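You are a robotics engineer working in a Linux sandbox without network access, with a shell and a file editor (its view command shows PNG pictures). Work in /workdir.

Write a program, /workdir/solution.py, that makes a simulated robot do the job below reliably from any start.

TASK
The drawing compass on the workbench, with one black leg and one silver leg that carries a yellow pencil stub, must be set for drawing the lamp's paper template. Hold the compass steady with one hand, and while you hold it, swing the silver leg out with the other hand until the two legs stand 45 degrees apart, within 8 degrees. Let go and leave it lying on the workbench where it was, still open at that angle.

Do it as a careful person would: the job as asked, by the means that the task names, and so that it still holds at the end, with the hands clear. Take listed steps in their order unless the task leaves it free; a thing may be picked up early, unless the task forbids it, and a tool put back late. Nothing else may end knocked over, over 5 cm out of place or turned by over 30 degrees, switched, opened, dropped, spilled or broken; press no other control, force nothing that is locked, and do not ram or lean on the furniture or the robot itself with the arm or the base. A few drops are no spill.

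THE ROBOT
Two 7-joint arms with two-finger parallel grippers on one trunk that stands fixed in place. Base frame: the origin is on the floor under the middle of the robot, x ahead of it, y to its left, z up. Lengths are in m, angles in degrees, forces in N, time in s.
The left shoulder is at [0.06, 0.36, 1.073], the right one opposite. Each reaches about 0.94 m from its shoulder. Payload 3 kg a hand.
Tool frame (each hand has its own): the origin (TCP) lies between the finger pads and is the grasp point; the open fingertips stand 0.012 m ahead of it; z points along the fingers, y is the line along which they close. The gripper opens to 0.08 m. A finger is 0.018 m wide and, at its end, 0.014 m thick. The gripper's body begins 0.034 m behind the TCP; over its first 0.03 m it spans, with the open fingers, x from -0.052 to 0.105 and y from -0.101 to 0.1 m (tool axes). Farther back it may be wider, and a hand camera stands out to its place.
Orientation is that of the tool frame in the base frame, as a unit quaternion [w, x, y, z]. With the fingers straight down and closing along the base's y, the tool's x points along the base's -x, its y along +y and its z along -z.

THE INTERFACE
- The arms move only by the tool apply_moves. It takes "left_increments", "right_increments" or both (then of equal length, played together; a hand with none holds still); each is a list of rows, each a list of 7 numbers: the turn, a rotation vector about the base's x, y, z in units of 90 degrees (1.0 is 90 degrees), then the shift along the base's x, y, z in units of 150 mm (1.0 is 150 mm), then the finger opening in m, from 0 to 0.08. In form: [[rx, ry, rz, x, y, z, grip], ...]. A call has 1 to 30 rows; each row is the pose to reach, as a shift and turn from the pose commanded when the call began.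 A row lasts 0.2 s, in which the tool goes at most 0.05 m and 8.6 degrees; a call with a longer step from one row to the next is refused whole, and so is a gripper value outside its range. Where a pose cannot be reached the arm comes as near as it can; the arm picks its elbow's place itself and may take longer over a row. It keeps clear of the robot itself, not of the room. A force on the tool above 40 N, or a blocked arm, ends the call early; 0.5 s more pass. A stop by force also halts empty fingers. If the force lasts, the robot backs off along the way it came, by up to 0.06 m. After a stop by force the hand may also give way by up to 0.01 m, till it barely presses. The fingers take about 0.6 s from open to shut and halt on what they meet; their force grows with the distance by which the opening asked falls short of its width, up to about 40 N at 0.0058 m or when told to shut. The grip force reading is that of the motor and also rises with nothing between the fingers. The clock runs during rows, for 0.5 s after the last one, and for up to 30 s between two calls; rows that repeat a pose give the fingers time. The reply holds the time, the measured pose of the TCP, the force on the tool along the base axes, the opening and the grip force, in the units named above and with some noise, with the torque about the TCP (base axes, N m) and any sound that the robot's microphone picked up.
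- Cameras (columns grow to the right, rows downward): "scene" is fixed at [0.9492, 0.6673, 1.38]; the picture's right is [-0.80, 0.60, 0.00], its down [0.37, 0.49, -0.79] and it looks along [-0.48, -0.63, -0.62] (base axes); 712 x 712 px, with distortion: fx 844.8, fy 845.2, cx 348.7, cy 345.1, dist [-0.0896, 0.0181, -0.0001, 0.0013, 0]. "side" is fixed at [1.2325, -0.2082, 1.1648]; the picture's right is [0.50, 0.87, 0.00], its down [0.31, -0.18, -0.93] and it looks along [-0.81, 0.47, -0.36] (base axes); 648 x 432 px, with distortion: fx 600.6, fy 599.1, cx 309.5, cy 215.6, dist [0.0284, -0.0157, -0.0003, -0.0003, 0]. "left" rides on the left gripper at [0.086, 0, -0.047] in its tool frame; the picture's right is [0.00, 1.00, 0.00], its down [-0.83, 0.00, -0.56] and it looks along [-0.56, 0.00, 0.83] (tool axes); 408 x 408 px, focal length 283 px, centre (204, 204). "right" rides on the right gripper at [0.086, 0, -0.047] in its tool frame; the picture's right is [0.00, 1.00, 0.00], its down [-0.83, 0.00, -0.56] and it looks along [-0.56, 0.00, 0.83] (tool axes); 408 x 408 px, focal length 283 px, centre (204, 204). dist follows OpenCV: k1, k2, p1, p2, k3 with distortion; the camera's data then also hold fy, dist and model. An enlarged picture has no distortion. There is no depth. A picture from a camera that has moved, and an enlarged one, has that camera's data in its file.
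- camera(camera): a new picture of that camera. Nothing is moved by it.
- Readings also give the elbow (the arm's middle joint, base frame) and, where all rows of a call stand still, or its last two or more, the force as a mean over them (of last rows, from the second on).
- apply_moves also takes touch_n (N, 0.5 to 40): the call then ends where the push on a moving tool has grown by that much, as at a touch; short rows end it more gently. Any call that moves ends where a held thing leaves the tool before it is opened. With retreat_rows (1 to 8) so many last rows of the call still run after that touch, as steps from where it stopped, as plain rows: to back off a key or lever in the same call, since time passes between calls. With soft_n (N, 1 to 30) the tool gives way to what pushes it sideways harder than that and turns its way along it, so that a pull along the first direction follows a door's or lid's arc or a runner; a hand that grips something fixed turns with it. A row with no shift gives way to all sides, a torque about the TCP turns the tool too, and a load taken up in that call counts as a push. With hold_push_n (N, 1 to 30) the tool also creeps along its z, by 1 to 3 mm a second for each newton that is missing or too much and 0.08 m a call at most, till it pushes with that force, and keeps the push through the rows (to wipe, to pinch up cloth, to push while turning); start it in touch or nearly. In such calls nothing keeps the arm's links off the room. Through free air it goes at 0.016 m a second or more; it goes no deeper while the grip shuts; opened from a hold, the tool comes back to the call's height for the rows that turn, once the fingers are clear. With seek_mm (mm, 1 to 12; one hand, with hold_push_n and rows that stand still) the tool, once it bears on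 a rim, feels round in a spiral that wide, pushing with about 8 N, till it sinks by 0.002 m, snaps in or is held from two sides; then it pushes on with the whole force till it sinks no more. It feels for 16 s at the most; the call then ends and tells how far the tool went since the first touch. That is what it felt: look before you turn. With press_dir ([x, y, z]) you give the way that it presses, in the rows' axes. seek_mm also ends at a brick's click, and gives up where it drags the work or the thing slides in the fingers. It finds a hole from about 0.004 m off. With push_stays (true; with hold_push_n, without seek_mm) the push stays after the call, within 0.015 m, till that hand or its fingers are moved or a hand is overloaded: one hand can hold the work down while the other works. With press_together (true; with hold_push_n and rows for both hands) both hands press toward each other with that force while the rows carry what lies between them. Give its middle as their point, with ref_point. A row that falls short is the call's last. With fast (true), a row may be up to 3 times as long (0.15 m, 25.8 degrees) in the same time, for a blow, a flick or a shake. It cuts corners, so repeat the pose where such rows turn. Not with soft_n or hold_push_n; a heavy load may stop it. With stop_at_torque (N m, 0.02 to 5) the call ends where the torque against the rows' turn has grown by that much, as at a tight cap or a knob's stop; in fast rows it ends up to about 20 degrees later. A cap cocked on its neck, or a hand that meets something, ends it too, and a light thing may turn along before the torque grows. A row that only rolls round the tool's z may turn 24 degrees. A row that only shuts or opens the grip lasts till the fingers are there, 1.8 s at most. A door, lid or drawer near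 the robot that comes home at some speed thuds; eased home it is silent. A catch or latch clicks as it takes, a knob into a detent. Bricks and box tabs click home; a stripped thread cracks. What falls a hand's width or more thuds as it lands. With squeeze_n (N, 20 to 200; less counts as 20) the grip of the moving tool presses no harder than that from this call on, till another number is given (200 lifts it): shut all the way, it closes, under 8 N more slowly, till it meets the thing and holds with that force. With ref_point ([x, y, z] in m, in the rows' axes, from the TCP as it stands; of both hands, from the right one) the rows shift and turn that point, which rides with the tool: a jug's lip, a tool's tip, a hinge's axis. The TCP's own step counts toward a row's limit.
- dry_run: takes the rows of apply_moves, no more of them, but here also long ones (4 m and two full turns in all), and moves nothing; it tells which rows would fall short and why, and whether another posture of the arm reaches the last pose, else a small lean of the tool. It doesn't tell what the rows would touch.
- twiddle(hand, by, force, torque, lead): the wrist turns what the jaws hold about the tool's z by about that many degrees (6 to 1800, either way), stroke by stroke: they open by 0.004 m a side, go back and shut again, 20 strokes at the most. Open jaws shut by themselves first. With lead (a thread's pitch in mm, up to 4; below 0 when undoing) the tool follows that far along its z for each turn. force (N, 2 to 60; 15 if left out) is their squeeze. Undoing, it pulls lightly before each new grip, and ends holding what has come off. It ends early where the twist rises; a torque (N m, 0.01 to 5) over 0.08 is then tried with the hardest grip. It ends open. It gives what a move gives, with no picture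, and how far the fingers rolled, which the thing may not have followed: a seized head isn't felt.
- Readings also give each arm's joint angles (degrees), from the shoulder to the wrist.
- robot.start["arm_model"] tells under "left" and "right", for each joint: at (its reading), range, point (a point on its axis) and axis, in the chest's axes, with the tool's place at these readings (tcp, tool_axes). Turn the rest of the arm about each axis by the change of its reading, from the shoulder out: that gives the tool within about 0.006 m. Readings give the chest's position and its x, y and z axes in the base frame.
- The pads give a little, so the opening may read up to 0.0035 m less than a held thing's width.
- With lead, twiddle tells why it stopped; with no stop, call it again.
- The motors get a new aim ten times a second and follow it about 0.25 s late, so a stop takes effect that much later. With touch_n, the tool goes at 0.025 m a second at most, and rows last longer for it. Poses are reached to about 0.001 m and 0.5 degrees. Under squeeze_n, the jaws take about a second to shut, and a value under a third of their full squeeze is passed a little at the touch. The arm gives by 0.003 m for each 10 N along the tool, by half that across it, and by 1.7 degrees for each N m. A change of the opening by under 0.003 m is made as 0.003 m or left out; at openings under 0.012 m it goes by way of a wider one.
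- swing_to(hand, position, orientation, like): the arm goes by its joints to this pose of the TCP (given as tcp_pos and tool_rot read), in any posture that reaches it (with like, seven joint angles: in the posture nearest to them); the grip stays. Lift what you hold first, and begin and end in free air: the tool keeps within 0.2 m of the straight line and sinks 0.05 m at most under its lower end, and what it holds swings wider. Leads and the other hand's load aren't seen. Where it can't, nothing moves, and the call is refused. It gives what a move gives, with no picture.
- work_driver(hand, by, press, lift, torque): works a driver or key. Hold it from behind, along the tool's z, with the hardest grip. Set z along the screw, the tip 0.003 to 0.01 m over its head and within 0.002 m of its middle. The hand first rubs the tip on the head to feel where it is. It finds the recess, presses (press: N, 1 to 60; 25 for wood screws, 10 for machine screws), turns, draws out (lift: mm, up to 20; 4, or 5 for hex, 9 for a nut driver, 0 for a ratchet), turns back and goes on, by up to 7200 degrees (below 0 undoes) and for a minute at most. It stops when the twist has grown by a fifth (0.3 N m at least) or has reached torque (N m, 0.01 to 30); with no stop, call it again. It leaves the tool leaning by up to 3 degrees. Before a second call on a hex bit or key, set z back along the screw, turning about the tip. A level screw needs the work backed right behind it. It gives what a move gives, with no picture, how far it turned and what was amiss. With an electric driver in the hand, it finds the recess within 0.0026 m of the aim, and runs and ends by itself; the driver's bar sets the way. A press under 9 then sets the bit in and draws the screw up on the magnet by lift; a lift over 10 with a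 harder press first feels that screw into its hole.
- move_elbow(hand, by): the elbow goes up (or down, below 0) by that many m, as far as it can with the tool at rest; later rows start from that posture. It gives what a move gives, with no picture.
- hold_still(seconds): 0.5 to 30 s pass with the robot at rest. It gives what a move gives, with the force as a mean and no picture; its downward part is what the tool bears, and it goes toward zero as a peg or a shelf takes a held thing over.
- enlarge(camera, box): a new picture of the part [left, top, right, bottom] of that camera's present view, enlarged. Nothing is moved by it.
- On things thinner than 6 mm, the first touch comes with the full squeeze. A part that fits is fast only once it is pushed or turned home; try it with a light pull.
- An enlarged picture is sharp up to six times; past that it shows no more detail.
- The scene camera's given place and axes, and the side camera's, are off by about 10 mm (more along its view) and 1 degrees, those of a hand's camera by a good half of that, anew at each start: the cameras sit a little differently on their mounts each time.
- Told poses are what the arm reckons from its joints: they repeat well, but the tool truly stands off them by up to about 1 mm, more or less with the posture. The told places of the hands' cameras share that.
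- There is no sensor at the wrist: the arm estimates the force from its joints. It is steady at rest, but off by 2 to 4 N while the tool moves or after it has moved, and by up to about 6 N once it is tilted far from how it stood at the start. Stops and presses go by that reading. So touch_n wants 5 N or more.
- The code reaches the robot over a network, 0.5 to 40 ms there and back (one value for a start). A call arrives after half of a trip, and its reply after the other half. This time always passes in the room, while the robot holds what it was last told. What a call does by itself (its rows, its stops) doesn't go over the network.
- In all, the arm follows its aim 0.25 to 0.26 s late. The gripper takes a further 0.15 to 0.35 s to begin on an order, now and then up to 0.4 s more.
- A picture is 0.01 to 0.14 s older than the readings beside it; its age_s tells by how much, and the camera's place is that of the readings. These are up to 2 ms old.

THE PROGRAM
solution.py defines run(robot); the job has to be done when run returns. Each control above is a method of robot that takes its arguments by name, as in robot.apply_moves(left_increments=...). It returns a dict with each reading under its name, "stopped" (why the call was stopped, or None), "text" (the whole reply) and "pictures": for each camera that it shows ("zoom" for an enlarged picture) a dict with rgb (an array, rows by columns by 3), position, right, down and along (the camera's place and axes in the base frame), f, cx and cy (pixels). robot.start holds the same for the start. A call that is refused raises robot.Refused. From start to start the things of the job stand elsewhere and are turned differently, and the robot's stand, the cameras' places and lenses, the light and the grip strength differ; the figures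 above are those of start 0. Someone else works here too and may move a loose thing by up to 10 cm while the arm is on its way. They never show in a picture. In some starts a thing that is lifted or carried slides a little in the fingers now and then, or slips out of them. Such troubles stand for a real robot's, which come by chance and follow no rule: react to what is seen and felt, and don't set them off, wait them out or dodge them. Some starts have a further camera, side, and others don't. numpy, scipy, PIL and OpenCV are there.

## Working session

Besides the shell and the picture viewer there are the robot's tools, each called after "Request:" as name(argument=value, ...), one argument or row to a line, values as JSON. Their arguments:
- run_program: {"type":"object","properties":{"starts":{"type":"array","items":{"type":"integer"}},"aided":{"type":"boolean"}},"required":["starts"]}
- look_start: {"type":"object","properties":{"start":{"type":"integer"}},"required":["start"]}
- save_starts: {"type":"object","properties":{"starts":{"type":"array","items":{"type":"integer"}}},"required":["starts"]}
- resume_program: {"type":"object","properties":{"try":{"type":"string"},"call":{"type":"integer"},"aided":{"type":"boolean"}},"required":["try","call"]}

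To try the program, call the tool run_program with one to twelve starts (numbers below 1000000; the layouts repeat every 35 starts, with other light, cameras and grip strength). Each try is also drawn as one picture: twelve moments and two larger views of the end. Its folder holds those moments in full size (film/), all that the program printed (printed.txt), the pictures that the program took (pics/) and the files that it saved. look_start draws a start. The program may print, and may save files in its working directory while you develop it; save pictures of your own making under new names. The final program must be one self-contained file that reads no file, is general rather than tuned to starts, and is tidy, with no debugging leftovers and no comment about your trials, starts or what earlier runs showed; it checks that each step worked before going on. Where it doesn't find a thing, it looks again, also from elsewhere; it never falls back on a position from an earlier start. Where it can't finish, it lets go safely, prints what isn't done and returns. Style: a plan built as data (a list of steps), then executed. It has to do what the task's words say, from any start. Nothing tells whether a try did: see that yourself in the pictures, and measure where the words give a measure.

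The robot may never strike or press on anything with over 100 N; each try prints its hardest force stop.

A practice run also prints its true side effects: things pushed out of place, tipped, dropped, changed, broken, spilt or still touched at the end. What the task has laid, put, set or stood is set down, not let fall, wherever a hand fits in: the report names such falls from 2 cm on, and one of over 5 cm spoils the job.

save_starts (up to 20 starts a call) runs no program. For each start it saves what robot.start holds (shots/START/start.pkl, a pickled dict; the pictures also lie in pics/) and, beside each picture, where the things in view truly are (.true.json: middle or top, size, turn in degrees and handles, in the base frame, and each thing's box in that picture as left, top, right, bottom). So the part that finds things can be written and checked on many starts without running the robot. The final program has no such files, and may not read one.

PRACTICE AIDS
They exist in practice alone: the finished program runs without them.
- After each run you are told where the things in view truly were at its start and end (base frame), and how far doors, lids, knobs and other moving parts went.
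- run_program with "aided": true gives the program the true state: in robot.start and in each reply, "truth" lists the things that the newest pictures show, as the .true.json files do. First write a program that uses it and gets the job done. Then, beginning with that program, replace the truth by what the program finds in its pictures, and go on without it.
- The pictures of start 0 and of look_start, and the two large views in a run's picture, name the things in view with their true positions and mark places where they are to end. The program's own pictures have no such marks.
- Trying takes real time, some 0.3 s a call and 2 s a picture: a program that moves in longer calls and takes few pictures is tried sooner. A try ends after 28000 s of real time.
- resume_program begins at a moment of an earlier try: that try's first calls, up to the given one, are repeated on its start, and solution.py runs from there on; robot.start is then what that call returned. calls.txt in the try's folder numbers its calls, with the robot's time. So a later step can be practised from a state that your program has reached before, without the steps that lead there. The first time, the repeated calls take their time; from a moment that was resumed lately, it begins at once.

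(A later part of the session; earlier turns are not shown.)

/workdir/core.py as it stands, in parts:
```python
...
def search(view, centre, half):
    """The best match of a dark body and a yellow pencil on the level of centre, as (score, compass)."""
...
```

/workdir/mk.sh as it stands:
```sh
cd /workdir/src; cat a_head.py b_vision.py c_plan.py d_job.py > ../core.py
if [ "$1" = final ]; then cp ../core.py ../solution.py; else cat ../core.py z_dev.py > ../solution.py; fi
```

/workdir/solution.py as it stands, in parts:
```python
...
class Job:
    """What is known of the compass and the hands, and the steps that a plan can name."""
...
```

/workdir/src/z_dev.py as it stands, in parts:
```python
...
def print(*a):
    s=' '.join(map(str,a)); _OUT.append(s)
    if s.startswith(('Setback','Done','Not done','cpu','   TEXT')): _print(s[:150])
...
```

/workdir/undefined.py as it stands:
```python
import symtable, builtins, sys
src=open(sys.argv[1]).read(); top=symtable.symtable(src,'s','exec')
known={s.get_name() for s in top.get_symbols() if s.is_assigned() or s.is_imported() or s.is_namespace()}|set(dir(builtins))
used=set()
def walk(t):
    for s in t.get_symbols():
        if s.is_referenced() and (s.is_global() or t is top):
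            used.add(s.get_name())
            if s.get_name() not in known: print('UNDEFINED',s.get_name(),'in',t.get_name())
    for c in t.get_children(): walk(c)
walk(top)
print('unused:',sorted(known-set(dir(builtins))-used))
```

```bash
cd /workdir && cat > sw.py <<'EOF'
import glob,re,sys,numpy as np
for f in sorted(glob.glob('runs/'+sys.argv[1]+'/dev.txt')):
    L=open(f).read().split('\n')
    for i,l in enumerate(L):
        if l.startswith('  seat'):
            H=0 if l.split()[1][0]=='l' else 1
            blk=[l]
            for m in L[i+1:]:
                if m.startswith('    lead'): blk.append(m)
                else: break
            w=np.array([[float(x) for x in re.search(r' w=(\S+)',m).group(1).split(',')] for m in blk])*1e3
            F=np.array([[float(x) for x in re.search(r' F=(\S+)',m).group(1).split(',')] for m in blk])
            t=np.array([[float(x) for x in re.search(r'true=\((.*?)\)',m).group(1).split()] for m in blk])
            g=re.search(r' g=(\S+)',l).group(1); pad=re.search(r'pad=(\[.*?\])',l).group(1)
            before=[m for m in L[:i] if m.startswith('  take')][-1]
            print(f.split('/')[1],'g',g,'pad',re.search(r'pad=(\[.*?\])',before).group(1),pad,'pry H %.1f M %.1f'%((w[:,H]-w[0,H]).max(),(w[:,1-H]-w[0,1-H]).max()),'F',F.max(),'yaw',np.abs((t[:,2]-t[0,2]+180)%360-180).max(),'move %.0f'%(np.hypot(*(t[:,:2]-t[0,:2]).T).max()*1e3),'ang',t[0,3],t[-1,3],'err',re.search(r'err=(.*)',l).group(1))
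    for l in L:
        if l.startswith('Setback'): print('    ',f.split('/')[1],l[:150])
EOF
python3 sw.py '041_*'
```

```text
041_start640 g 32.8,33.1 pad [-1.4, 0.5] [-1.8, 1.3] pry H 0.0 M 0.3 F 17.0 yaw 1.0 move 7 ang 13.0 47.0 err [-1.8, 1.3, 1.3, 0.4, -0.9]
041_start641 g 37.1,37.4 pad [-2.6, -0.7] [-2.0, -0.6] pry H 0.0 M 0.2 F 13.0 yaw 1.0 move 4 ang 12.0 46.0 err [-2.0, -0.6, 0.1, 0.4, -0.3]
041_start642 g 44.4,43.5 pad [-0.7, 0.0] [-0.7, -0.2] pry H 0.0 M 0.3 F 16.0 yaw 1.0 move 3 ang 12.0 46.0 err [-0.7, -0.2, 0.6, 0.5, 0.2]
041_start643 g 29.0,29.0 pad [-2.4, -0.1] [-1.9, -0.4] pry H 0.4 M 1.1 F 14.0 yaw 3.0 move 8 ang 12.0 44.0 err [-1.9, -0.4, 0.7, -1.3, -0.7]
041_start644 g 32.0,31.9 pad [-1.8, -0.0] [-1.6, 0.3] pry H 0.0 M 0.0 F 14.0 yaw 1.0 move 6 ang 12.0 46.0 err [-1.6, 0.3, 0.4, -0.1, -0.3]
041_start645 g 41.4,40.4 pad [-1.1, 0.4] [-1.7, 0.6] pry H 0.0 M 0.2 F 16.0 yaw 1.0 move 7 ang 12.0 46.0 err [-1.7, 0.6, -0.4, 0.6, 0.2]
041_start646 g 36.6,36.8 pad [-0.3, -0.4] [-0.5, -0.1] pry H 0.3 M 0.8 F 15.0 yaw 3.0 move 5 ang 12.0 43.0 err [-0.5, -0.1, 0.2, -0.1, 0.1]
041_start647 g 43.3,43.0 pad [-1.1, 0.5] [-2.1, 0.2] pry H 0.0 M 0.0 F 16.0 yaw 3.0 move 7 ang 12.0 43.0 err [-2.1, 0.2, -0.0, -0.1, -0.3]
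041_start648 g 39.1,39.0 pad [-1.5, 0.6] [-1.9, 1.2] pry H 0.2 M 0.0 F 14.0 yaw 4.0 move 7 ang 12.0 43.0 err [-1.9, 1.2, -0.1, -0.6, -0.7]
041_start649 g 37.7,38.4 pad [-0.9, 0.6] [-0.6, -0.3] pry H 0.0 M 0.3 F 16.0 yaw 1.0 move 6 ang 13.0 45.0 err [-0.6, -0.3, 0.6, -0.0, -0.3]
041_start650 g 31.9,31.7 pad [-1.8, 0.5] [-1.8, 0.9] pry H 0.3 M 0.3 F 13.0 yaw 1.0 move 6 ang 12.0 46.0 err [-1.8, 0.9, -0.1, 1.4, -0.4]
041_start651 g 32.9,32.8 pad [-1.8, -0.4] [-1.2, 0.1] pry H 0.0 M 0.9 F 16.0 yaw 2.0 move 6 ang 12.0 43.0 err [-1.2, 0.1, -0.3, 0.2, 0.5]
```

Request:
run_program(
  starts=[652,653,654,655,656,657,658,659,660,661,662,663],
  aided=true,
)

```text
start 652: the program ran to its end; ended at 134 s after 64 calls; force stops 0; side effects: none; picture: runs/042_start652/film.png
truly, at the start (base frame, m): drawing compass middle [0.709, -0.177, 0.786], turned -47.0 degrees; compass leg middle [0.702, -0.204, 0.786], turned to 12.0 degrees (shut 0.0, open 75.0)
truly, at the end (base frame, m): drawing compass middle [0.714, -0.178, 0.786], turned -46.0 degrees; compass leg middle [0.666, -0.211, 0.786], turned to 45.6 degrees (shut 0.0, open 75.0)
truly, parts that move: compass leg turns from 0 (shut) to 75 (open) degrees: 12 at the start, 12 to 45.6 on the way, 45.6 at the end
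Done: the compass lies in its place, open at 46 degrees of the 45 wanted.
cpu 39

start 653: the program ran to its end; ended at 146 s after 70 calls; force stops 0; side effects: none; picture: runs/042_start653/film.png
truly, at the start (base frame, m): drawing compass middle [0.756, -0.08, 0.786], turned 100.0 degrees; compass leg middle [0.777, -0.062, 0.786], turned to 12.0 degrees (shut 0.0, open 75.0); pipe lamp body middle [0.958, 0.31, 0.836], turned -114.0 degrees; small powder cup middle [0.973, 0.178, 0.796], turned -90.0 degrees
truly, at the end (base frame, m): drawing compass middle [0.757, -0.076, 0.786], turned 100.0 degrees; compass leg middle [0.816, -0.077, 0.786], turned to 47.8 degrees (shut 0.0, open 75.0)
truly, parts that move: compass leg turns from 0 (shut) to 75 (open) degrees: 12 at the start, 12 to 48.7 on the way, 47.8 at the end; kitchen scale tare button slides from 0 (shut) to 2 (open) mm: -0 at the start, -0 to -0 on the way, -0 at the end
Done: the compass lies in its place, open at 48 degrees of the 45 wanted.
cpu 38

start 654: the program ran to its end; ended at 146 s after 70 calls; force stops 0; side effects: none; picture: runs/042_start654/film.png
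truly, at the start (base frame, m): drawing compass middle [0.853, 0.01, 0.786], turned -55.0 degrees; compass leg middle [0.841, -0.016, 0.786], turned to 12.0 degrees (shut 0.0, open 75.0); pencil middle [0.852, -0.535, 0.784], turned 4.0 degrees; pipe lamp body middle [1.008, 0.31, 0.836], turned -114.0 degrees
truly, at the end (base frame, m): drawing compass middle [0.856, 0.008, 0.786], turned -55.0 degrees; compass leg middle [0.805, -0.017, 0.786], turned to 45.0 degrees (shut 0.0, open 75.0)
truly, parts that move: compass leg turns from 0 (shut) to 75 (open) degrees: 12 at the start, 12 to 45 on the way, 45 at the end
Done: the compass lies in its place, open at 46 degrees of the 45 wanted.
cpu 39

start 655: the program ran to its end; ended at 151 s after 70 calls; force stops 0; side effects: none; picture: runs/042_start655/film.png
truly, at the start (base frame, m): drawing compass middle [0.819, -0.004, 0.786], turned 145.0 degrees; compass leg middle [0.82, 0.025, 0.786], turned to 12.0 degrees (shut 0.0, open 75.0)
truly, at the end (base frame, m): drawing compass middle [0.821, -0.002, 0.786], turned 155.0 degrees; compass leg middle [0.854, 0.045, 0.786], turned to 45.7 degrees (shut 0.0, open 75.0)
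truly, parts that move: compass leg turns from 0 (shut) to 75 (open) degrees: 12 at the start, 12 to 45.7 on the way, 45.7 at the end
Done: the compass lies in its place, open at 47 degrees of the 45 wanted.
cpu 39

start 656: the program ran to its end; ended at 141 s after 68 calls; force stops 0; side effects: none; picture: runs/042_start656/film.png
truly, at the start (base frame, m): drawing compass middle [0.672, 0.113, 0.786], turned 50.0 degrees; compass leg middle [0.7, 0.109, 0.786], turned to 12.0 degrees (shut 0.0, open 75.0); teaspoon middle [0.93, -0.165, 0.787], turned -8.0 degrees
truly, at the end (base frame, m): drawing compass middle [0.673, 0.115, 0.786], turned 51.0 degrees; compass leg middle [0.711, 0.077, 0.786], turned to 41.5 degrees (shut 0.0, open 75.0)
truly, parts that move: compass leg turns from 0 (shut) to 75 (open) degrees: 12 at the start, 11.5 to 41.5 on the way, 41.5 at the end
Done: the compass lies in its place, open at 42 degrees of the 45 wanted.
cpu 38

start 657: the program ran to its end; ended at 147 s after 70 calls; force stops 0; side effects: none; picture: runs/042_start657/film.png
truly, at the start (base frame, m): drawing compass middle [0.708, -0.095, 0.786], turned -169.0 degrees; compass leg middle [0.689, -0.074, 0.786], turned to 12.0 degrees (shut 0.0, open 75.0); paper sheet middle [0.955, -0.35, 0.78], its own corners [[0.847, -0.203, 0.78], [0.853, -0.5, 0.78], [1.063, -0.497, 0.78], [1.057, -0.2, 0.78]], 100% lying open; teaspoon middle [0.93, -0.115, 0.787], turned -8.0 degrees
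truly, at the end (base frame, m): drawing compass middle [0.712, -0.089, 0.786], turned -169.0 degrees; compass leg middle [0.709, -0.032, 0.786], turned to 44.9 degrees (shut 0.0, open 75.0)
truly, parts that move: compass leg turns from 0 (shut) to 75 (open) degrees: 12 at the start, 12 to 44.9 on the way, 44.9 at the end; kitchen scale tare button slides from 0 (shut) to 2 (open) mm: -0 at the start, -0 to -0 on the way, -0 at the end
Done: the compass lies in its place, open at 45 degrees of the 45 wanted.
cpu 39

start 658: the program ran to its end; ended at 146 s after 68 calls; force stops 0; side effects: none; picture: runs/042_start658/film.png
truly, at the start (base frame, m): drawing compass middle [0.761, 0.091, 0.786], turned 17.0 degrees; compass leg middle [0.783, 0.072, 0.786], turned to 12.0 degrees (shut 0.0, open 75.0)
truly, at the end (base frame, m): drawing compass middle [0.766, 0.091, 0.786], turned 16.0 degrees; compass leg middle [0.773, 0.035, 0.786], turned to 44.8 degrees (shut 0.0, open 75.0)
truly, parts that move: compass leg turns from 0 (shut) to 75 (open) degrees: 12 at the start, 11.9 to 44.8 on the way, 44.8 at the end
Done: the compass lies in its place, open at 45 degrees of the 45 wanted.
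cpu 38

start 659: the program ran to its end; ended at 139 s after 66 calls; force stops 0; side effects: none; picture: runs/042_start659/film.png
truly, at the start (base frame, m): drawing compass middle [0.777, -0.017, 0.786], turned -97.0 degrees; compass leg middle [0.751, -0.029, 0.786], turned to 12.0 degrees (shut 0.0, open 75.0); pipe lamp body middle [0.958, 0.31, 0.836], turned -114.0 degrees; paper sheet middle [0.955, -0.35, 0.78], its own corners [[0.847, -0.204, 0.78], [0.853, -0.5, 0.78], [1.062, -0.497, 0.78], [1.057, -0.2, 0.78]], 100% lying open
truly, at the end (base frame, m): drawing compass middle [0.775, -0.024, 0.786], turned -98.0 degrees; compass leg middle [0.721, -0.009, 0.786], turned to 44.5 degrees (shut 0.0, open 75.0)
truly, parts that move: compass leg turns from 0 (shut) to 75 (open) degrees: 12 at the start, 11.8 to 44.5 on the way, 44.5 at the end
Done: the compass lies in its place, open at 45 degrees of the 45 wanted.
cpu 38

start 660: the program ran to its end; ended at 139 s after 68 calls; force stops 0; side effects: none; picture: runs/042_start660/film.png
truly, at the start (base frame, m): drawing compass middle [0.707, 0.182, 0.786], turned 77.0 degrees; compass leg middle [0.734, 0.191, 0.786], turned to 12.0 degrees (shut 0.0, open 75.0); teaspoon middle [0.98, -0.115, 0.787], turned -8.0 degrees
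truly, at the end (base frame, m): drawing compass middle [0.708, 0.185, 0.786], turned 76.0 degrees; compass leg middle [0.76, 0.164, 0.786], turned to 43.5 degrees (shut 0.0, open 75.0)
truly, parts that move: compass leg turns from 0 (shut) to 75 (open) degrees: 12 at the start, 12 to 43.5 on the way, 43.5 at the end
Done: the compass lies in its place, open at 44 degrees of the 45 wanted.
cpu 39

start 661: the program ran to its end; ended at 149 s after 70 calls; force stops 0; side effects: none; picture: runs/042_start661/film.png
truly, at the start (base frame, m): drawing compass middle [0.793, -0.079, 0.786], turned 75.0 degrees; compass leg middle [0.821, -0.071, 0.786], turned to 12.0 degrees (shut 0.0, open 75.0)
truly, at the end (base frame, m): drawing compass middle [0.794, -0.08, 0.786], turned 75.0 degrees; compass leg middle [0.846, -0.104, 0.786], turned to 45.1 degrees (shut 0.0, open 75.0)
truly, parts that move: compass leg turns from 0 (shut) to 75 (open) degrees: 12 at the start, 11.3 to 45.1 on the way, 45.1 at the end
Done: the compass lies in its place, open at 46 degrees of the 45 wanted.
cpu 38

start 662: the program ran to its end; ended at 138 s after 68 calls; force stops 0; side effects: none; picture: runs/042_start662/film.png
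truly, at the start (base frame, m): drawing compass middle [0.778, -0.148, 0.786], turned -100.0 degrees; compass leg middle [0.751, -0.158, 0.786], turned to 12.0 degrees (shut 0.0, open 75.0)
truly, at the end (base frame, m): drawing compass middle [0.779, -0.147, 0.786], turned -100.0 degrees; compass leg middle [0.724, -0.127, 0.786], turned to 46.0 degrees (shut 0.0, open 75.0)
truly, parts that move: compass leg turns from 0 (shut) to 75 (open) degrees: 12 at the start, 12 to 46 on the way, 46 at the end
Done: the compass lies in its place, open at 46 degrees of the 45 wanted.
cpu 39

start 663: the program ran to its end; ended at 141 s after 68 calls; force stops 0; side effects: none; picture: runs/042_start663/film.png
truly, at the start (base frame, m): drawing compass middle [0.79, 0.087, 0.786], turned -46.0 degrees; compass leg middle [0.783, 0.059, 0.786], turned to 12.0 degrees (shut 0.0, open 75.0)
truly, at the end (base frame, m): drawing compass middle [0.792, 0.086, 0.786], turned -46.0 degrees; compass leg middle [0.745, 0.053, 0.786], turned to 45.2 degrees (shut 0.0, open 75.0)
truly, parts that move: compass leg turns from 0 (shut) to 75 (open) degrees: 12 at the start, 12 to 45.3 on the way, 45.2 at the end
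Done: the compass lies in its place, open at 47 degrees of the 45 wanted.
cpu 39
```

Request:
run_program(
  starts=[664,665,666,667,668,669,670,671,672,673,674,248],
  aided=true,
)

```text
start 664: the program ran to its end; ended at 147 s after 70 calls; force stops 0; side effects: none; picture: runs/043_start664/film.png
truly, at the start (base frame, m): drawing compass middle [0.727, 0.151, 0.786], turned -176.0 degrees; compass leg middle [0.71, 0.174, 0.786], turned to 12.0 degrees (shut 0.0, open 75.0)
truly, at the end (base frame, m): drawing compass middle [0.732, 0.154, 0.786], turned -173.0 degrees; compass leg middle [0.735, 0.212, 0.786], turned to 45.8 degrees (shut 0.0, open 75.0)
truly, parts that move: compass leg turns from 0 (shut) to 75 (open) degrees: 12 at the start, 12 to 45.8 on the way, 45.8 at the end
Done: the compass lies in its place, open at 46 degrees of the 45 wanted.
cpu 41

start 665: the program ran to its end; ended at 156 s after 70 calls; force stops 0; side effects: none; picture: runs/043_start665/film.png
truly, at the start (base frame, m): drawing compass middle [0.766, 0.197, 0.786], turned -155.0 degrees; compass leg middle [0.743, 0.213, 0.786], turned to 12.0 degrees (shut 0.0, open 75.0)
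truly, at the end (base frame, m): drawing compass middle [0.767, 0.201, 0.786], turned -157.0 degrees; compass leg middle [0.752, 0.254, 0.786], turned to 42.2 degrees (shut 0.0, open 75.0)
truly, parts that move: compass leg turns from 0 (shut) to 75 (open) degrees: 12 at the start, 12 to 42.2 on the way, 42.2 at the end
Done: the compass lies in its place, open at 42 degrees of the 45 wanted.
cpu 41

start 666: the program ran to its end; ended at 149 s after 68 calls; force stops 0; side effects: none; picture: runs/043_start666/film.png
truly, at the start (base frame, m): drawing compass middle [0.833, 0.11, 0.786], turned -62.0 degrees; compass leg middle [0.819, 0.086, 0.786], turned to 12.0 degrees (shut 0.0, open 75.0)
truly, at the end (base frame, m): drawing compass middle [0.831, 0.109, 0.786], turned -62.0 degrees; compass leg middle [0.778, 0.09, 0.786], turned to 44.4 degrees (shut 0.0, open 75.0)
truly, parts that move: compass leg turns from 0 (shut) to 75 (open) degrees: 12 at the start, 12 to 44.4 on the way, 44.4 at the end
Done: the compass lies in its place, open at 44 degrees of the 45 wanted.
cpu 46

start 667: the program ran to its end; ended at 139 s after 66 calls; force stops 0; side effects: none; picture: runs/043_start667/film.png
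truly, at the start (base frame, m): drawing compass middle [0.696, -0.003, 0.786], turned -73.0 degrees; compass leg middle [0.677, -0.025, 0.786], turned to 12.0 degrees (shut 0.0, open 75.0); teaspoon middle [0.93, -0.115, 0.787], turned -8.0 degrees
truly, at the end (base frame, m): drawing compass middle [0.7, -0.008, 0.786], turned -72.0 degrees; compass leg middle [0.642, -0.015, 0.786], turned to 46.5 degrees (shut 0.0, open 75.0)
truly, parts that move: compass leg turns from 0 (shut) to 75 (open) degrees: 12 at the start, 12 to 46.5 on the way, 46.5 at the end
Done: the compass lies in its place, open at 46 degrees of the 45 wanted.
cpu 41

start 668: the program ran to its end; ended at 231 s after 96 calls; force stops 0; side effects: none; picture: runs/043_start668/film.png
truly, at the start (base frame, m): drawing compass middle [0.855, -0.02, 0.786], turned -103.0 degrees; compass leg middle [0.828, -0.029, 0.784], turned to 12.0 degrees (shut 0.0, open 75.0)
truly, at the end (base frame, m): drawing compass middle [0.879, -0.023, 0.786], turned -103.0 degrees; compass leg middle [0.826, 0.0, 0.784], turned to 46.0 degrees (shut 0.0, open 75.0)
truly, parts that move: compass leg turns from 0 (shut) to 75 (open) degrees: 12 at the start, 12 to 46 on the way, 46 at the end
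Done: the compass lies in its place, open at 46 degrees of the 45 wanted.
cpu 76

start 669: the program ran to its end; ended at 190 s after 92 calls; force stops 0; side effects: none; picture: runs/043_start669/film.png
truly, at the start (base frame, m): drawing compass middle [0.858, 0.051, 0.786], turned -84.0 degrees; compass leg middle [0.836, 0.033, 0.786], turned to 12.0 degrees (shut 0.0, open 75.0)
truly, at the end (base frame, m): drawing compass middle [0.858, 0.047, 0.786], turned -85.0 degrees; compass leg middle [0.802, 0.05, 0.786], turned to 43.5 degrees (shut 0.0, open 75.0)
truly, parts that move: compass leg turns from 0 (shut) to 75 (open) degrees: 12 at the start, 11.9 to 43.5 on the way, 43.5 at the end
Done: the compass lies in its place, open at 44 degrees of the 45 wanted.
cpu 50

start 670: the program ran to its end; ended at 137 s after 68 calls; force stops 0; side effects: none; picture: runs/043_start670/film.png
truly, at the start (base frame, m): drawing compass middle [0.678, 0.147, 0.786], turned -52.0 degrees; compass leg middle [0.668, 0.121, 0.786], turned to 12.0 degrees (shut 0.0, open 75.0)
truly, at the end (base frame, m): drawing compass middle [0.691, 0.148, 0.786], turned -51.0 degrees; compass leg middle [0.64, 0.12, 0.786], turned to 46.8 degrees (shut 0.0, open 75.0)
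truly, parts that move: compass leg turns from 0 (shut) to 75 (open) degrees: 12 at the start, 12 to 46.8 on the way, 46.8 at the end
Done: the compass lies in its place, open at 48 degrees of the 45 wanted.
cpu 41

start 671: the program ran to its end; ended at 153 s after 72 calls; force stops 0; side effects: none; picture: runs/043_start671/film.png
truly, at the start (base frame, m): drawing compass middle [0.784, 0.172, 0.786], turned 157.0 degrees; compass leg middle [0.78, 0.2, 0.786], turned to 12.0 degrees (shut 0.0, open 75.0); teaspoon middle [0.93, -0.115, 0.787], turned -8.0 degrees; paper sheet middle [0.955, -0.35, 0.78], its own corners [[0.847, -0.203, 0.78], [0.853, -0.5, 0.78], [1.063, -0.497, 0.78], [1.057, -0.2, 0.78]], 100% lying open
truly, at the end (base frame, m): drawing compass middle [0.789, 0.174, 0.786], turned 166.0 degrees; compass leg middle [0.812, 0.226, 0.786], turned to 45.1 degrees (shut 0.0, open 75.0)
truly, parts that move: compass leg turns from 0 (shut) to 75 (open) degrees: 12 at the start, 12 to 45.1 on the way, 45.1 at the end
Done: the compass lies in its place, open at 45 degrees of the 45 wanted.
cpu 42

start 672: the program ran to its end; ended at 155 s after 72 calls; force stops 0; side effects: none; picture: runs/043_start672/film.png
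truly, at the start (base frame, m): drawing compass middle [0.702, 0.253, 0.786], turned -173.0 degrees; compass leg middle [0.684, 0.275, 0.786], turned to 12.0 degrees (shut 0.0, open 75.0)
truly, at the end (base frame, m): drawing compass middle [0.702, 0.253, 0.786], turned -174.0 degrees; compass leg middle [0.705, 0.311, 0.786], turned to 45.5 degrees (shut 0.0, open 75.0)
truly, parts that move: compass leg turns from 0 (shut) to 75 (open) degrees: 12 at the start, 12 to 45.5 on the way, 45.5 at the end
Done: the compass lies in its place, open at 46 degrees of the 45 wanted.
cpu 42

start 673: the program ran to its end; ended at 200 s after 91 calls; force stops 0; side effects: none; picture: runs/043_start673/film.png
truly, at the start (base frame, m): drawing compass middle [0.82, -0.017, 0.786], turned 99.0 degrees; compass leg middle [0.842, 0.001, 0.786], turned to 12.0 degrees (shut 0.0, open 75.0); teaspoon middle [0.98, -0.115, 0.787], turned -8.0 degrees; paper sheet middle [1.005, -0.35, 0.78], its own corners [[0.897, -0.204, 0.78], [0.903, -0.5, 0.78], [1.112, -0.497, 0.78], [1.107, -0.2, 0.78]], 100% lying open
truly, at the end (base frame, m): drawing compass middle [0.815, -0.017, 0.786], turned 89.0 degrees; compass leg middle [0.869, -0.024, 0.786], turned to 41.9 degrees (shut 0.0, open 75.0)
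truly, parts that move: compass leg turns from 0 (shut) to 75 (open) degrees: 12 at the start, 11 to 41.9 on the way, 41.9 at the end
Done: the compass lies in its place, open at 43 degrees of the 45 wanted.
cpu 49

start 674: the program ran to its end; ended at 149 s after 68 calls; force stops 0; side effects: none; picture: runs/043_start674/film.png
truly, at the start (base frame, m): drawing compass middle [0.872, 0.078, 0.786], turned -39.0 degrees; compass leg middle [0.869, 0.049, 0.786], turned to 12.0 degrees (shut 0.0, open 75.0); paper sheet middle [1.005, -0.3, 0.78], its own corners [[0.897, -0.154, 0.78], [0.903, -0.45, 0.78], [1.112, -0.447, 0.78], [1.107, -0.15, 0.78]], 100% lying open; teaspoon middle [0.98, -0.065, 0.787], turned -8.0 degrees
truly, at the end (base frame, m): drawing compass middle [0.876, 0.08, 0.786], turned -38.0 degrees; compass leg middle [0.837, 0.041, 0.786], turned to 42.4 degrees (shut 0.0, open 75.0)
truly, parts that move: compass leg turns from 0 (shut) to 75 (open) degrees: 12 at the start, 12 to 42.4 on the way, 42.4 at the end
Done: the compass lies in its place, open at 44 degrees of the 45 wanted.
cpu 41

start 248: the program ran to its end; ended at 235 s after 97 calls; force stops 0; side effects: none; picture: runs/043_start248/film.png
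truly, at the start (base frame, m): drawing compass middle [0.855, -0.02, 0.786], turned -103.0 degrees; compass leg middle [0.828, -0.029, 0.784], turned to 12.0 degrees (shut 0.0, open 75.0)
truly, at the end (base frame, m): drawing compass middle [0.875, -0.02, 0.786], turned -105.0 degrees; compass leg middle [0.824, 0.001, 0.784], turned to 43.1 degrees (shut 0.0, open 75.0)
truly, parts that move: compass leg turns from 0 (shut) to 75 (open) degrees: 12 at the start, 12 to 43.1 on the way, 43.1 at the end
Done: the compass lies in its place, open at 43 degrees of the 45 wanted.
cpu 74
```

```bash
cd /workdir && python3 sw.py '04[23]_*'
```

```text
042_start652 g 42.5,41.9 pad [-1.9, 0.5] [-0.6, 1.4] pry H 0.0 M 0.0 F 15.0 yaw 2.0 move 4 ang 13.0 46.0 err [-0.6, 1.4, 0.5, 0.4, -1.0]
042_start653 g 28.1,28.3 pad [-0.4, -0.5] [-0.1, -0.3] pry H 0.3 M 0.0 F 14.0 yaw 1.0 move 6 ang 12.0 48.0 err [-0.1, -0.3, 0.7, 0.3, -0.7]
042_start654 g 29.0,29.0 pad [-1.7, -0.2] [-1.1, 0.4] pry H 0.3 M 1.0 F 13.0 yaw 3.0 move 6 ang 12.0 45.0 err [-1.1, 0.4, 0.3, 0.5, -0.1]
042_start655 g 40.0,40.0 pad [-1.9, -0.5] [-1.3, 0.2] pry H 0.0 M 0.3 F 14.0 yaw 1.0 move 6 ang 12.0 46.0 err [-1.3, 0.2, 0.7, 0.1, -0.4]
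042_start656 g 37.6,38.2 pad [-0.6, -0.3] [-1.1, -0.2] pry H 0.0 M 0.0 F 14.0 yaw 2.0 move 6 ang 12.0 41.0 err [-1.1, -0.2, 0.9, 0.2, 0.1]
042_start657 g 36.5,36.8 pad [-1.7, 0.4] [-1.7, 0.9] pry H 0.0 M 0.1 F 17.0 yaw 2.0 move 7 ang 12.0 45.0 err [-1.7, 0.9, -0.4, 0.9, -0.4]
042_start658 g 38.1,38.0 pad [-0.5, 0.7] [-1.1, 0.7] pry H 0.0 M 0.3 F 11.0 yaw 2.0 move 5 ang 12.0 45.0 err [-1.1, 0.7, 0.4, -0.1, 0.0]
042_start659 g 34.3,34.5 pad [-3.0, 0.3] [-1.5, -0.1] pry H 0.0 M 0.8 F 15.0 yaw 2.0 move 6 ang 12.0 44.0 err [-1.5, -0.1, 0.8, 0.2, -0.5]
042_start660 g 29.1,29.1 pad [-1.7, -0.6] [-1.6, 0.1] pry H 0.0 M 0.3 F 12.0 yaw 2.0 move 6 ang 12.0 43.0 err [-1.6, 0.1, 0.1, 0.5, -0.4]
042_start661 g 40.1,39.9 pad [-1.1, 0.3] [-1.3, 0.8] pry H 0.0 M 0.1 F 13.0 yaw 1.0 move 7 ang 11.0 45.0 err [-1.3, 0.8, -0.1, 0.2, 0.7]
042_start662 g 32.3,31.8 pad [-1.3, 0.4] [-1.6, 0.1] pry H 0.2 M 0.3 F 15.0 yaw 1.0 move 7 ang 12.0 46.0 err [-1.6, 0.1, 0.2, 0.4, -0.5]
042_start663 g 34.2,34.1 pad [-0.5, 0.0] [-0.6, -0.8] pry H 0.0 M 0.1 F 13.0 yaw 1.0 move 5 ang 12.0 45.0 err [-0.6, -0.8, 0.4, 0.8, 0.2]
043_start248 g 44.3,44.0 pad [-1.1, -0.2] [-1.3, 0.3] pry H 0.0 M 0.2 F 15.0 yaw 1.0 move 6 ang 12.0 43.0 err [-1.3, 0.3, -1.1, 0.4, 0.7]
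043_start664 g 39.3,39.4 pad [-1.8, -0.4] [-1.0, -0.3] pry H 0.0 M 0.0 F 13.0 yaw 1.0 move 4 ang 12.0 46.0 err [-1.0, -0.3, 0.6, 0.9, -0.2]
043_start665 g 34.0,34.3 pad [-1.7, -0.2] [-1.7, 0.3] pry H 0.4 M 0.3 F 14.0 yaw 3.0 move 6 ang 12.0 42.0 err [-1.7, 0.3, 0.9, 0.1, -0.2]
043_start666 g 40.0,40.3 pad [-1.1, -0.2] [-1.2, -0.2] pry H 0.0 M 0.3 F 13.0 yaw 1.0 move 6 ang 12.0 44.0 err [-1.2, -0.2, 0.4, -0.1, -0.4]
043_start667 g 39.1,38.3 pad [-1.2, -0.5] [-0.8, 0.2] pry H 0.3 M 0.3 F 14.0 yaw 2.0 move 5 ang 12.0 46.0 err [-0.8, 0.2, 0.4, -0.1, -0.3]
043_start668 g 44.8,44.9 pad [-1.2, 0.5] [-1.8, 0.7] pry H 0.0 M 0.2 F 15.0 yaw 0.0 move 7 ang 12.0 46.0 err [-1.8, 0.7, -0.3, 0.6, 0.4]
043_start669 g 33.1,32.4 pad [-1.4, 0.3] [-1.2, -0.6] pry H 0.0 M 0.9 F 15.0 yaw 2.0 move 7 ang 12.0 44.0 err [-1.2, -0.6, 0.2, -0.3, 0.0]
043_start670 g 33.8,34.1 pad [-1.8, -0.5] [-1.5, 0.9] pry H 0.4 M 0.7 F 15.0 yaw 4.0 move 5 ang 12.0 47.0 err [-1.5, 0.9, 0.1, -0.2, -0.0]
043_start671 g 43.9,44.1 pad [-1.8, 0.1] [-1.5, 0.8] pry H 0.3 M 0.0 F 14.0 yaw 2.0 move 6 ang 12.0 45.0 err [-1.5, 0.8, -0.1, 0.3, -0.4]
043_start672 g 32.9,32.3 pad [-2.2, 0.6] [-1.6, 0.6] pry H 0.2 M 0.2 F 16.0 yaw 1.0 move 7 ang 12.0 46.0 err [-1.6, 0.6, 1.3, -0.0, -0.6]
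043_start673 g 38.4,38.8 pad [-0.5, -0.7] [-0.3, -0.2] pry H 0.0 M 0.2 F 13.0 yaw 3.0 move 6 ang 11.0 42.0 err [-0.3, -0.2, 0.6, -0.3, 0.4]
043_start674 g 31.8,31.9 pad [-1.9, -0.5] [-2.0, 0.5] pry H 0.2 M 1.1 F 17.0 yaw 3.0 move 7 ang 12.0 42.0 err [-2.0, 0.5, 0.4, 0.1, 0.0]
```

```bash
cd /workdir && ls runs | tail -3 && sh mk.sh && cat >> solution.py <<'EOF'
_init=Job.__init__
def _overshoot(j,robot):
    _init(j,robot); j.flex=12.0
Job.__init__=_overshoot
_sv2=Job.survey
def _s2(j):
    first=j.compass is None
    _sv2(j); j.flex=12.0 if first else 0.0
Job.survey=_s2
EOF
python3 undefined.py solution.py
```

```text
043_start672
043_start673
043_start674
unused: ['_', 'pinch']
```

Request:
run_program(
  starts=[604,620,642,653],
  aided=true,
)

```text
start 604: the program ran to its end; ended at 855 s after 458 calls; force stops 0; side effects: none; picture: runs/044_start604/film.png
truly, at the start (base frame, m): drawing compass middle [0.872, 0.078, 0.786], turned -39.0 degrees; compass leg middle [0.869, 0.049, 0.786], turned to 12.0 degrees (shut 0.0, open 75.0)
truly, at the end (base frame, m): drawing compass middle [0.876, 0.072, 0.786], turned -38.0 degrees; compass leg middle [0.827, 0.033, 0.786], turned to 51.5 degrees (shut 0.0, open 75.0)
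truly, parts that move: compass leg turns from 0 (shut) to 75 (open) degrees: 12 at the start, 11.8 to 54.6 on the way, 51.5 at the end
Not done: the compass lies in its place, open at 52 degrees of the 45 wanted.
cpu 104

start 620: the program ran to its end; ended at 736 s after 367 calls; force stops 0; side effects: none; picture: runs/044_start620/film.png
truly, at the start (base frame, m): drawing compass middle [0.819, -0.004, 0.786], turned 145.0 degrees; compass leg middle [0.82, 0.025, 0.786], turned to 12.0 degrees (shut 0.0, open 75.0)
truly, at the end (base frame, m): drawing compass middle [0.818, -0.006, 0.786], turned 160.0 degrees; compass leg middle [0.854, 0.046, 0.786], turned to 52.0 degrees (shut 0.0, open 75.0)
truly, parts that move: compass leg turns from 0 (shut) to 75 (open) degrees: 12 at the start, 12 to 59.8 on the way, 52 at the end
Setback: the compass isn't where it should be.
Setback: the compass isn't where it should be.
Setback: the compass isn't where it should be.
Not done: the compass lies in its place, open at 53 degrees of the 45 wanted.
cpu 103

start 642: the program ran to its end; ended at 148 s after 73 calls; force stops 0; side effects: none; picture: runs/044_start642/film.png
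truly, at the start (base frame, m): drawing compass middle [0.723, -0.108, 0.786], turned 7.0 degrees; compass leg middle [0.741, -0.13, 0.786], turned to 12.0 degrees (shut 0.0, open 75.0)
truly, at the end (base frame, m): drawing compass middle [0.726, -0.105, 0.786], turned 5.0 degrees; compass leg middle [0.717, -0.165, 0.786], turned to 48.9 degrees (shut 0.0, open 75.0)
truly, parts that move: compass leg turns from 0 (shut) to 75 (open) degrees: 12 at the start, 12 to 56.9 on the way, 48.9 at the end
Done: the compass lies in its place, open at 49 degrees of the 45 wanted.
cpu 37

start 653: the program ran to its end; ended at 318 s after 159 calls; force stops 0; side effects: none; picture: runs/044_start653/film.png
truly, at the start (base frame, m): drawing compass middle [0.756, -0.08, 0.786], turned 100.0 degrees; compass leg middle [0.777, -0.062, 0.786], turned to 12.0 degrees (shut 0.0, open 75.0); pipe lamp body middle [0.958, 0.31, 0.836], turned -114.0 degrees; small powder cup middle [0.973, 0.178, 0.796], turned -90.0 degrees
truly, at the end (base frame, m): drawing compass middle [0.758, -0.073, 0.786], turned 101.0 degrees; compass leg middle [0.819, -0.075, 0.786], turned to 49.1 degrees (shut 0.0, open 75.0)
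truly, parts that move: compass leg turns from 0 (shut) to 75 (open) degrees: 12 at the start, 11.7 to 56.7 on the way, 49.1 at the end; kitchen scale tare button slides from 0 (shut) to 2 (open) mm: -0 at the start, -0 to -0 on the way, -0 at the end
Setback: an arm can't make that move.
Done: the compass lies in its place, open at 50 degrees of the 45 wanted.
cpu 56
```

```bash
cd /workdir && python3 sw.py '044_*'
```

```text
044_start604 g 28.2,28.2 pad [-1.2, -0.3] [-1.4, 0.3] pry H 0.8 M 2.0 F 16.0 yaw 7.0 move 10 ang 12.0 53.0 err [-1.4, 0.3, 0.5, -0.7, -0.1]
044_start604 g 28.1,28.6 pad [-1.5, 0.0] [-1.0, 0.3] pry H 2.8 M 1.8 F 7.0 yaw 12.0 move 13 ang 52.0 50.0 err [-1.0, 0.3, 0.4, 0.5, 0.1]
044_start604 g 27.8,27.5 pad [-2.0, -0.1] [-0.8, 0.9] pry H 0.6 M 1.0 F 6.0 yaw 5.0 move 5 ang 50.0 50.0 err [-0.8, 0.9, 0.7, 1.1, 0.0]
044_start604 g 27.5,28.1 pad [-1.3, 0.0] [-1.2, 0.2] pry H 0.0 M 1.2 F 11.0 yaw 4.0 move 6 ang 50.0 50.0 err [-1.2, 0.2, 0.5, 1.9, -0.5]
044_start604 g 28.0,27.5 pad [-2.3, -0.0] [-1.0, 0.2] pry H 0.0 M 1.0 F 10.0 yaw 4.0 move 6 ang 50.0 50.0 err [-1.0, 0.2, 0.8, 1.5, -0.4]
044_start604 g 28.2,28.0 pad [-2.4, -0.1] [-1.0, 0.6] pry H 0.0 M 1.2 F 10.0 yaw 4.0 move 6 ang 50.0 50.0 err [-1.0, 0.6, 0.7, 1.8, -0.8]
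044_start604 g 28.4,28.1 pad [-0.5, 0.0] [-0.4, 0.4] pry H 0.0 M 1.2 F 10.0 yaw 4.0 move 7 ang 51.0 51.0 err [-0.4, 0.4, 0.7, 1.8, -0.4]
044_start604 g 28.1,28.5 pad [-3.4, 0.0] [-1.1, 0.8] pry H 0.0 M 1.0 F 9.0 yaw 4.0 move 6 ang 51.0 51.0 err [-1.1, 0.8, 0.5, 1.0, -0.6]
044_start604 g 28.0,28.1 pad [-1.6, -0.0] [-0.9, 1.1] pry H 0.0 M 1.4 F 10.0 yaw 4.0 move 7 ang 52.0 52.0 err [-0.9, 1.1, 0.7, 1.5, -0.7]
044_start620 g 29.0,29.2 pad [-1.6, 0.4] [-1.1, 0.6] pry H 1.8 M 1.3 F 17.0 yaw 10.0 move 13 ang 12.0 59.0 err [-1.1, 0.6, 0.2, 1.3, -0.3]
044_start620 g 29.2,29.0 pad [-1.2, 0.2] [-0.9, 0.9] pry H 2.2 M 2.8 F 7.0 yaw 13.0 move 15 ang 60.0 52.0 err [-0.9, 0.9, 0.1, 1.6, -0.3]
044_start620 g 29.6,29.0 pad [-1.3, 0.3] [-0.8, 0.6] pry H 0.0 M 1.8 F 9.0 yaw 5.0 move 7 ang 52.0 52.0 err [-0.8, 0.6, 0.3, 2.1, -0.4]
044_start620 g 29.2,29.3 pad [-0.6, 0.3] [-1.2, 1.1] pry H 0.2 M 1.0 F 5.0 yaw 6.0 move 8 ang 52.0 52.0 err [-1.2, 1.1, 0.3, 2.1, -0.2]
044_start620 g 29.2,29.4 pad [-1.2, 0.8] [-1.4, 1.6] pry H 0.0 M 1.1 F 4.0 yaw 5.0 move 8 ang 52.0 52.0 err [-1.4, 1.6, 0.3, 1.6, 0.0]
044_start620 g 29.1,29.2 pad [-1.3, 0.6] [-0.9, 0.4] pry H 0.0 M 1.2 F 5.0 yaw 5.0 move 7 ang 52.0 52.0 err [-0.9, 0.4, 0.2, 2.2, -0.2]
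     044_start620 Setback: the compass isn't where it should be.
     044_start620 Setback: the compass isn't where it should be.
     044_start620 Setback: the compass isn't where it should be.
044_start642 g 43.8,44.6 pad [-1.8, -0.3] [-1.2, -0.1] pry H 0.0 M 0.0 F 15.0 yaw 2.0 move 4 ang 12.0 49.0 err [-1.2, -0.1, 0.5, 0.3, 0.4]
044_start653 g 27.3,27.9 pad [-0.7, -1.1] [-0.0, -0.1] pry H 0.0 M 0.3 F 13.0 yaw 1.0 move 6 ang 12.0 53.0 err [-0.0, -0.1, 0.8, 0.2, -0.5]
044_start653 g 27.7,27.9 pad [-0.5, -0.5] [-0.7, -0.1] pry H 0.0 M 1.4 F 9.0 yaw 1.0 move 3 ang 57.0 50.0 err [-0.7, -0.1, 0.4, -0.0, -2.5]
044_start653 g 28.0,27.8 pad [-0.3, -0.5] [-0.2, -0.4] pry H 0.0 M 1.4 F 9.0 yaw 2.0 move 4 ang 53.0 49.0 err [-0.2, -0.4, 0.3, 0.2, -2.9]
     044_start653 Setback: an arm can't make that move.
```

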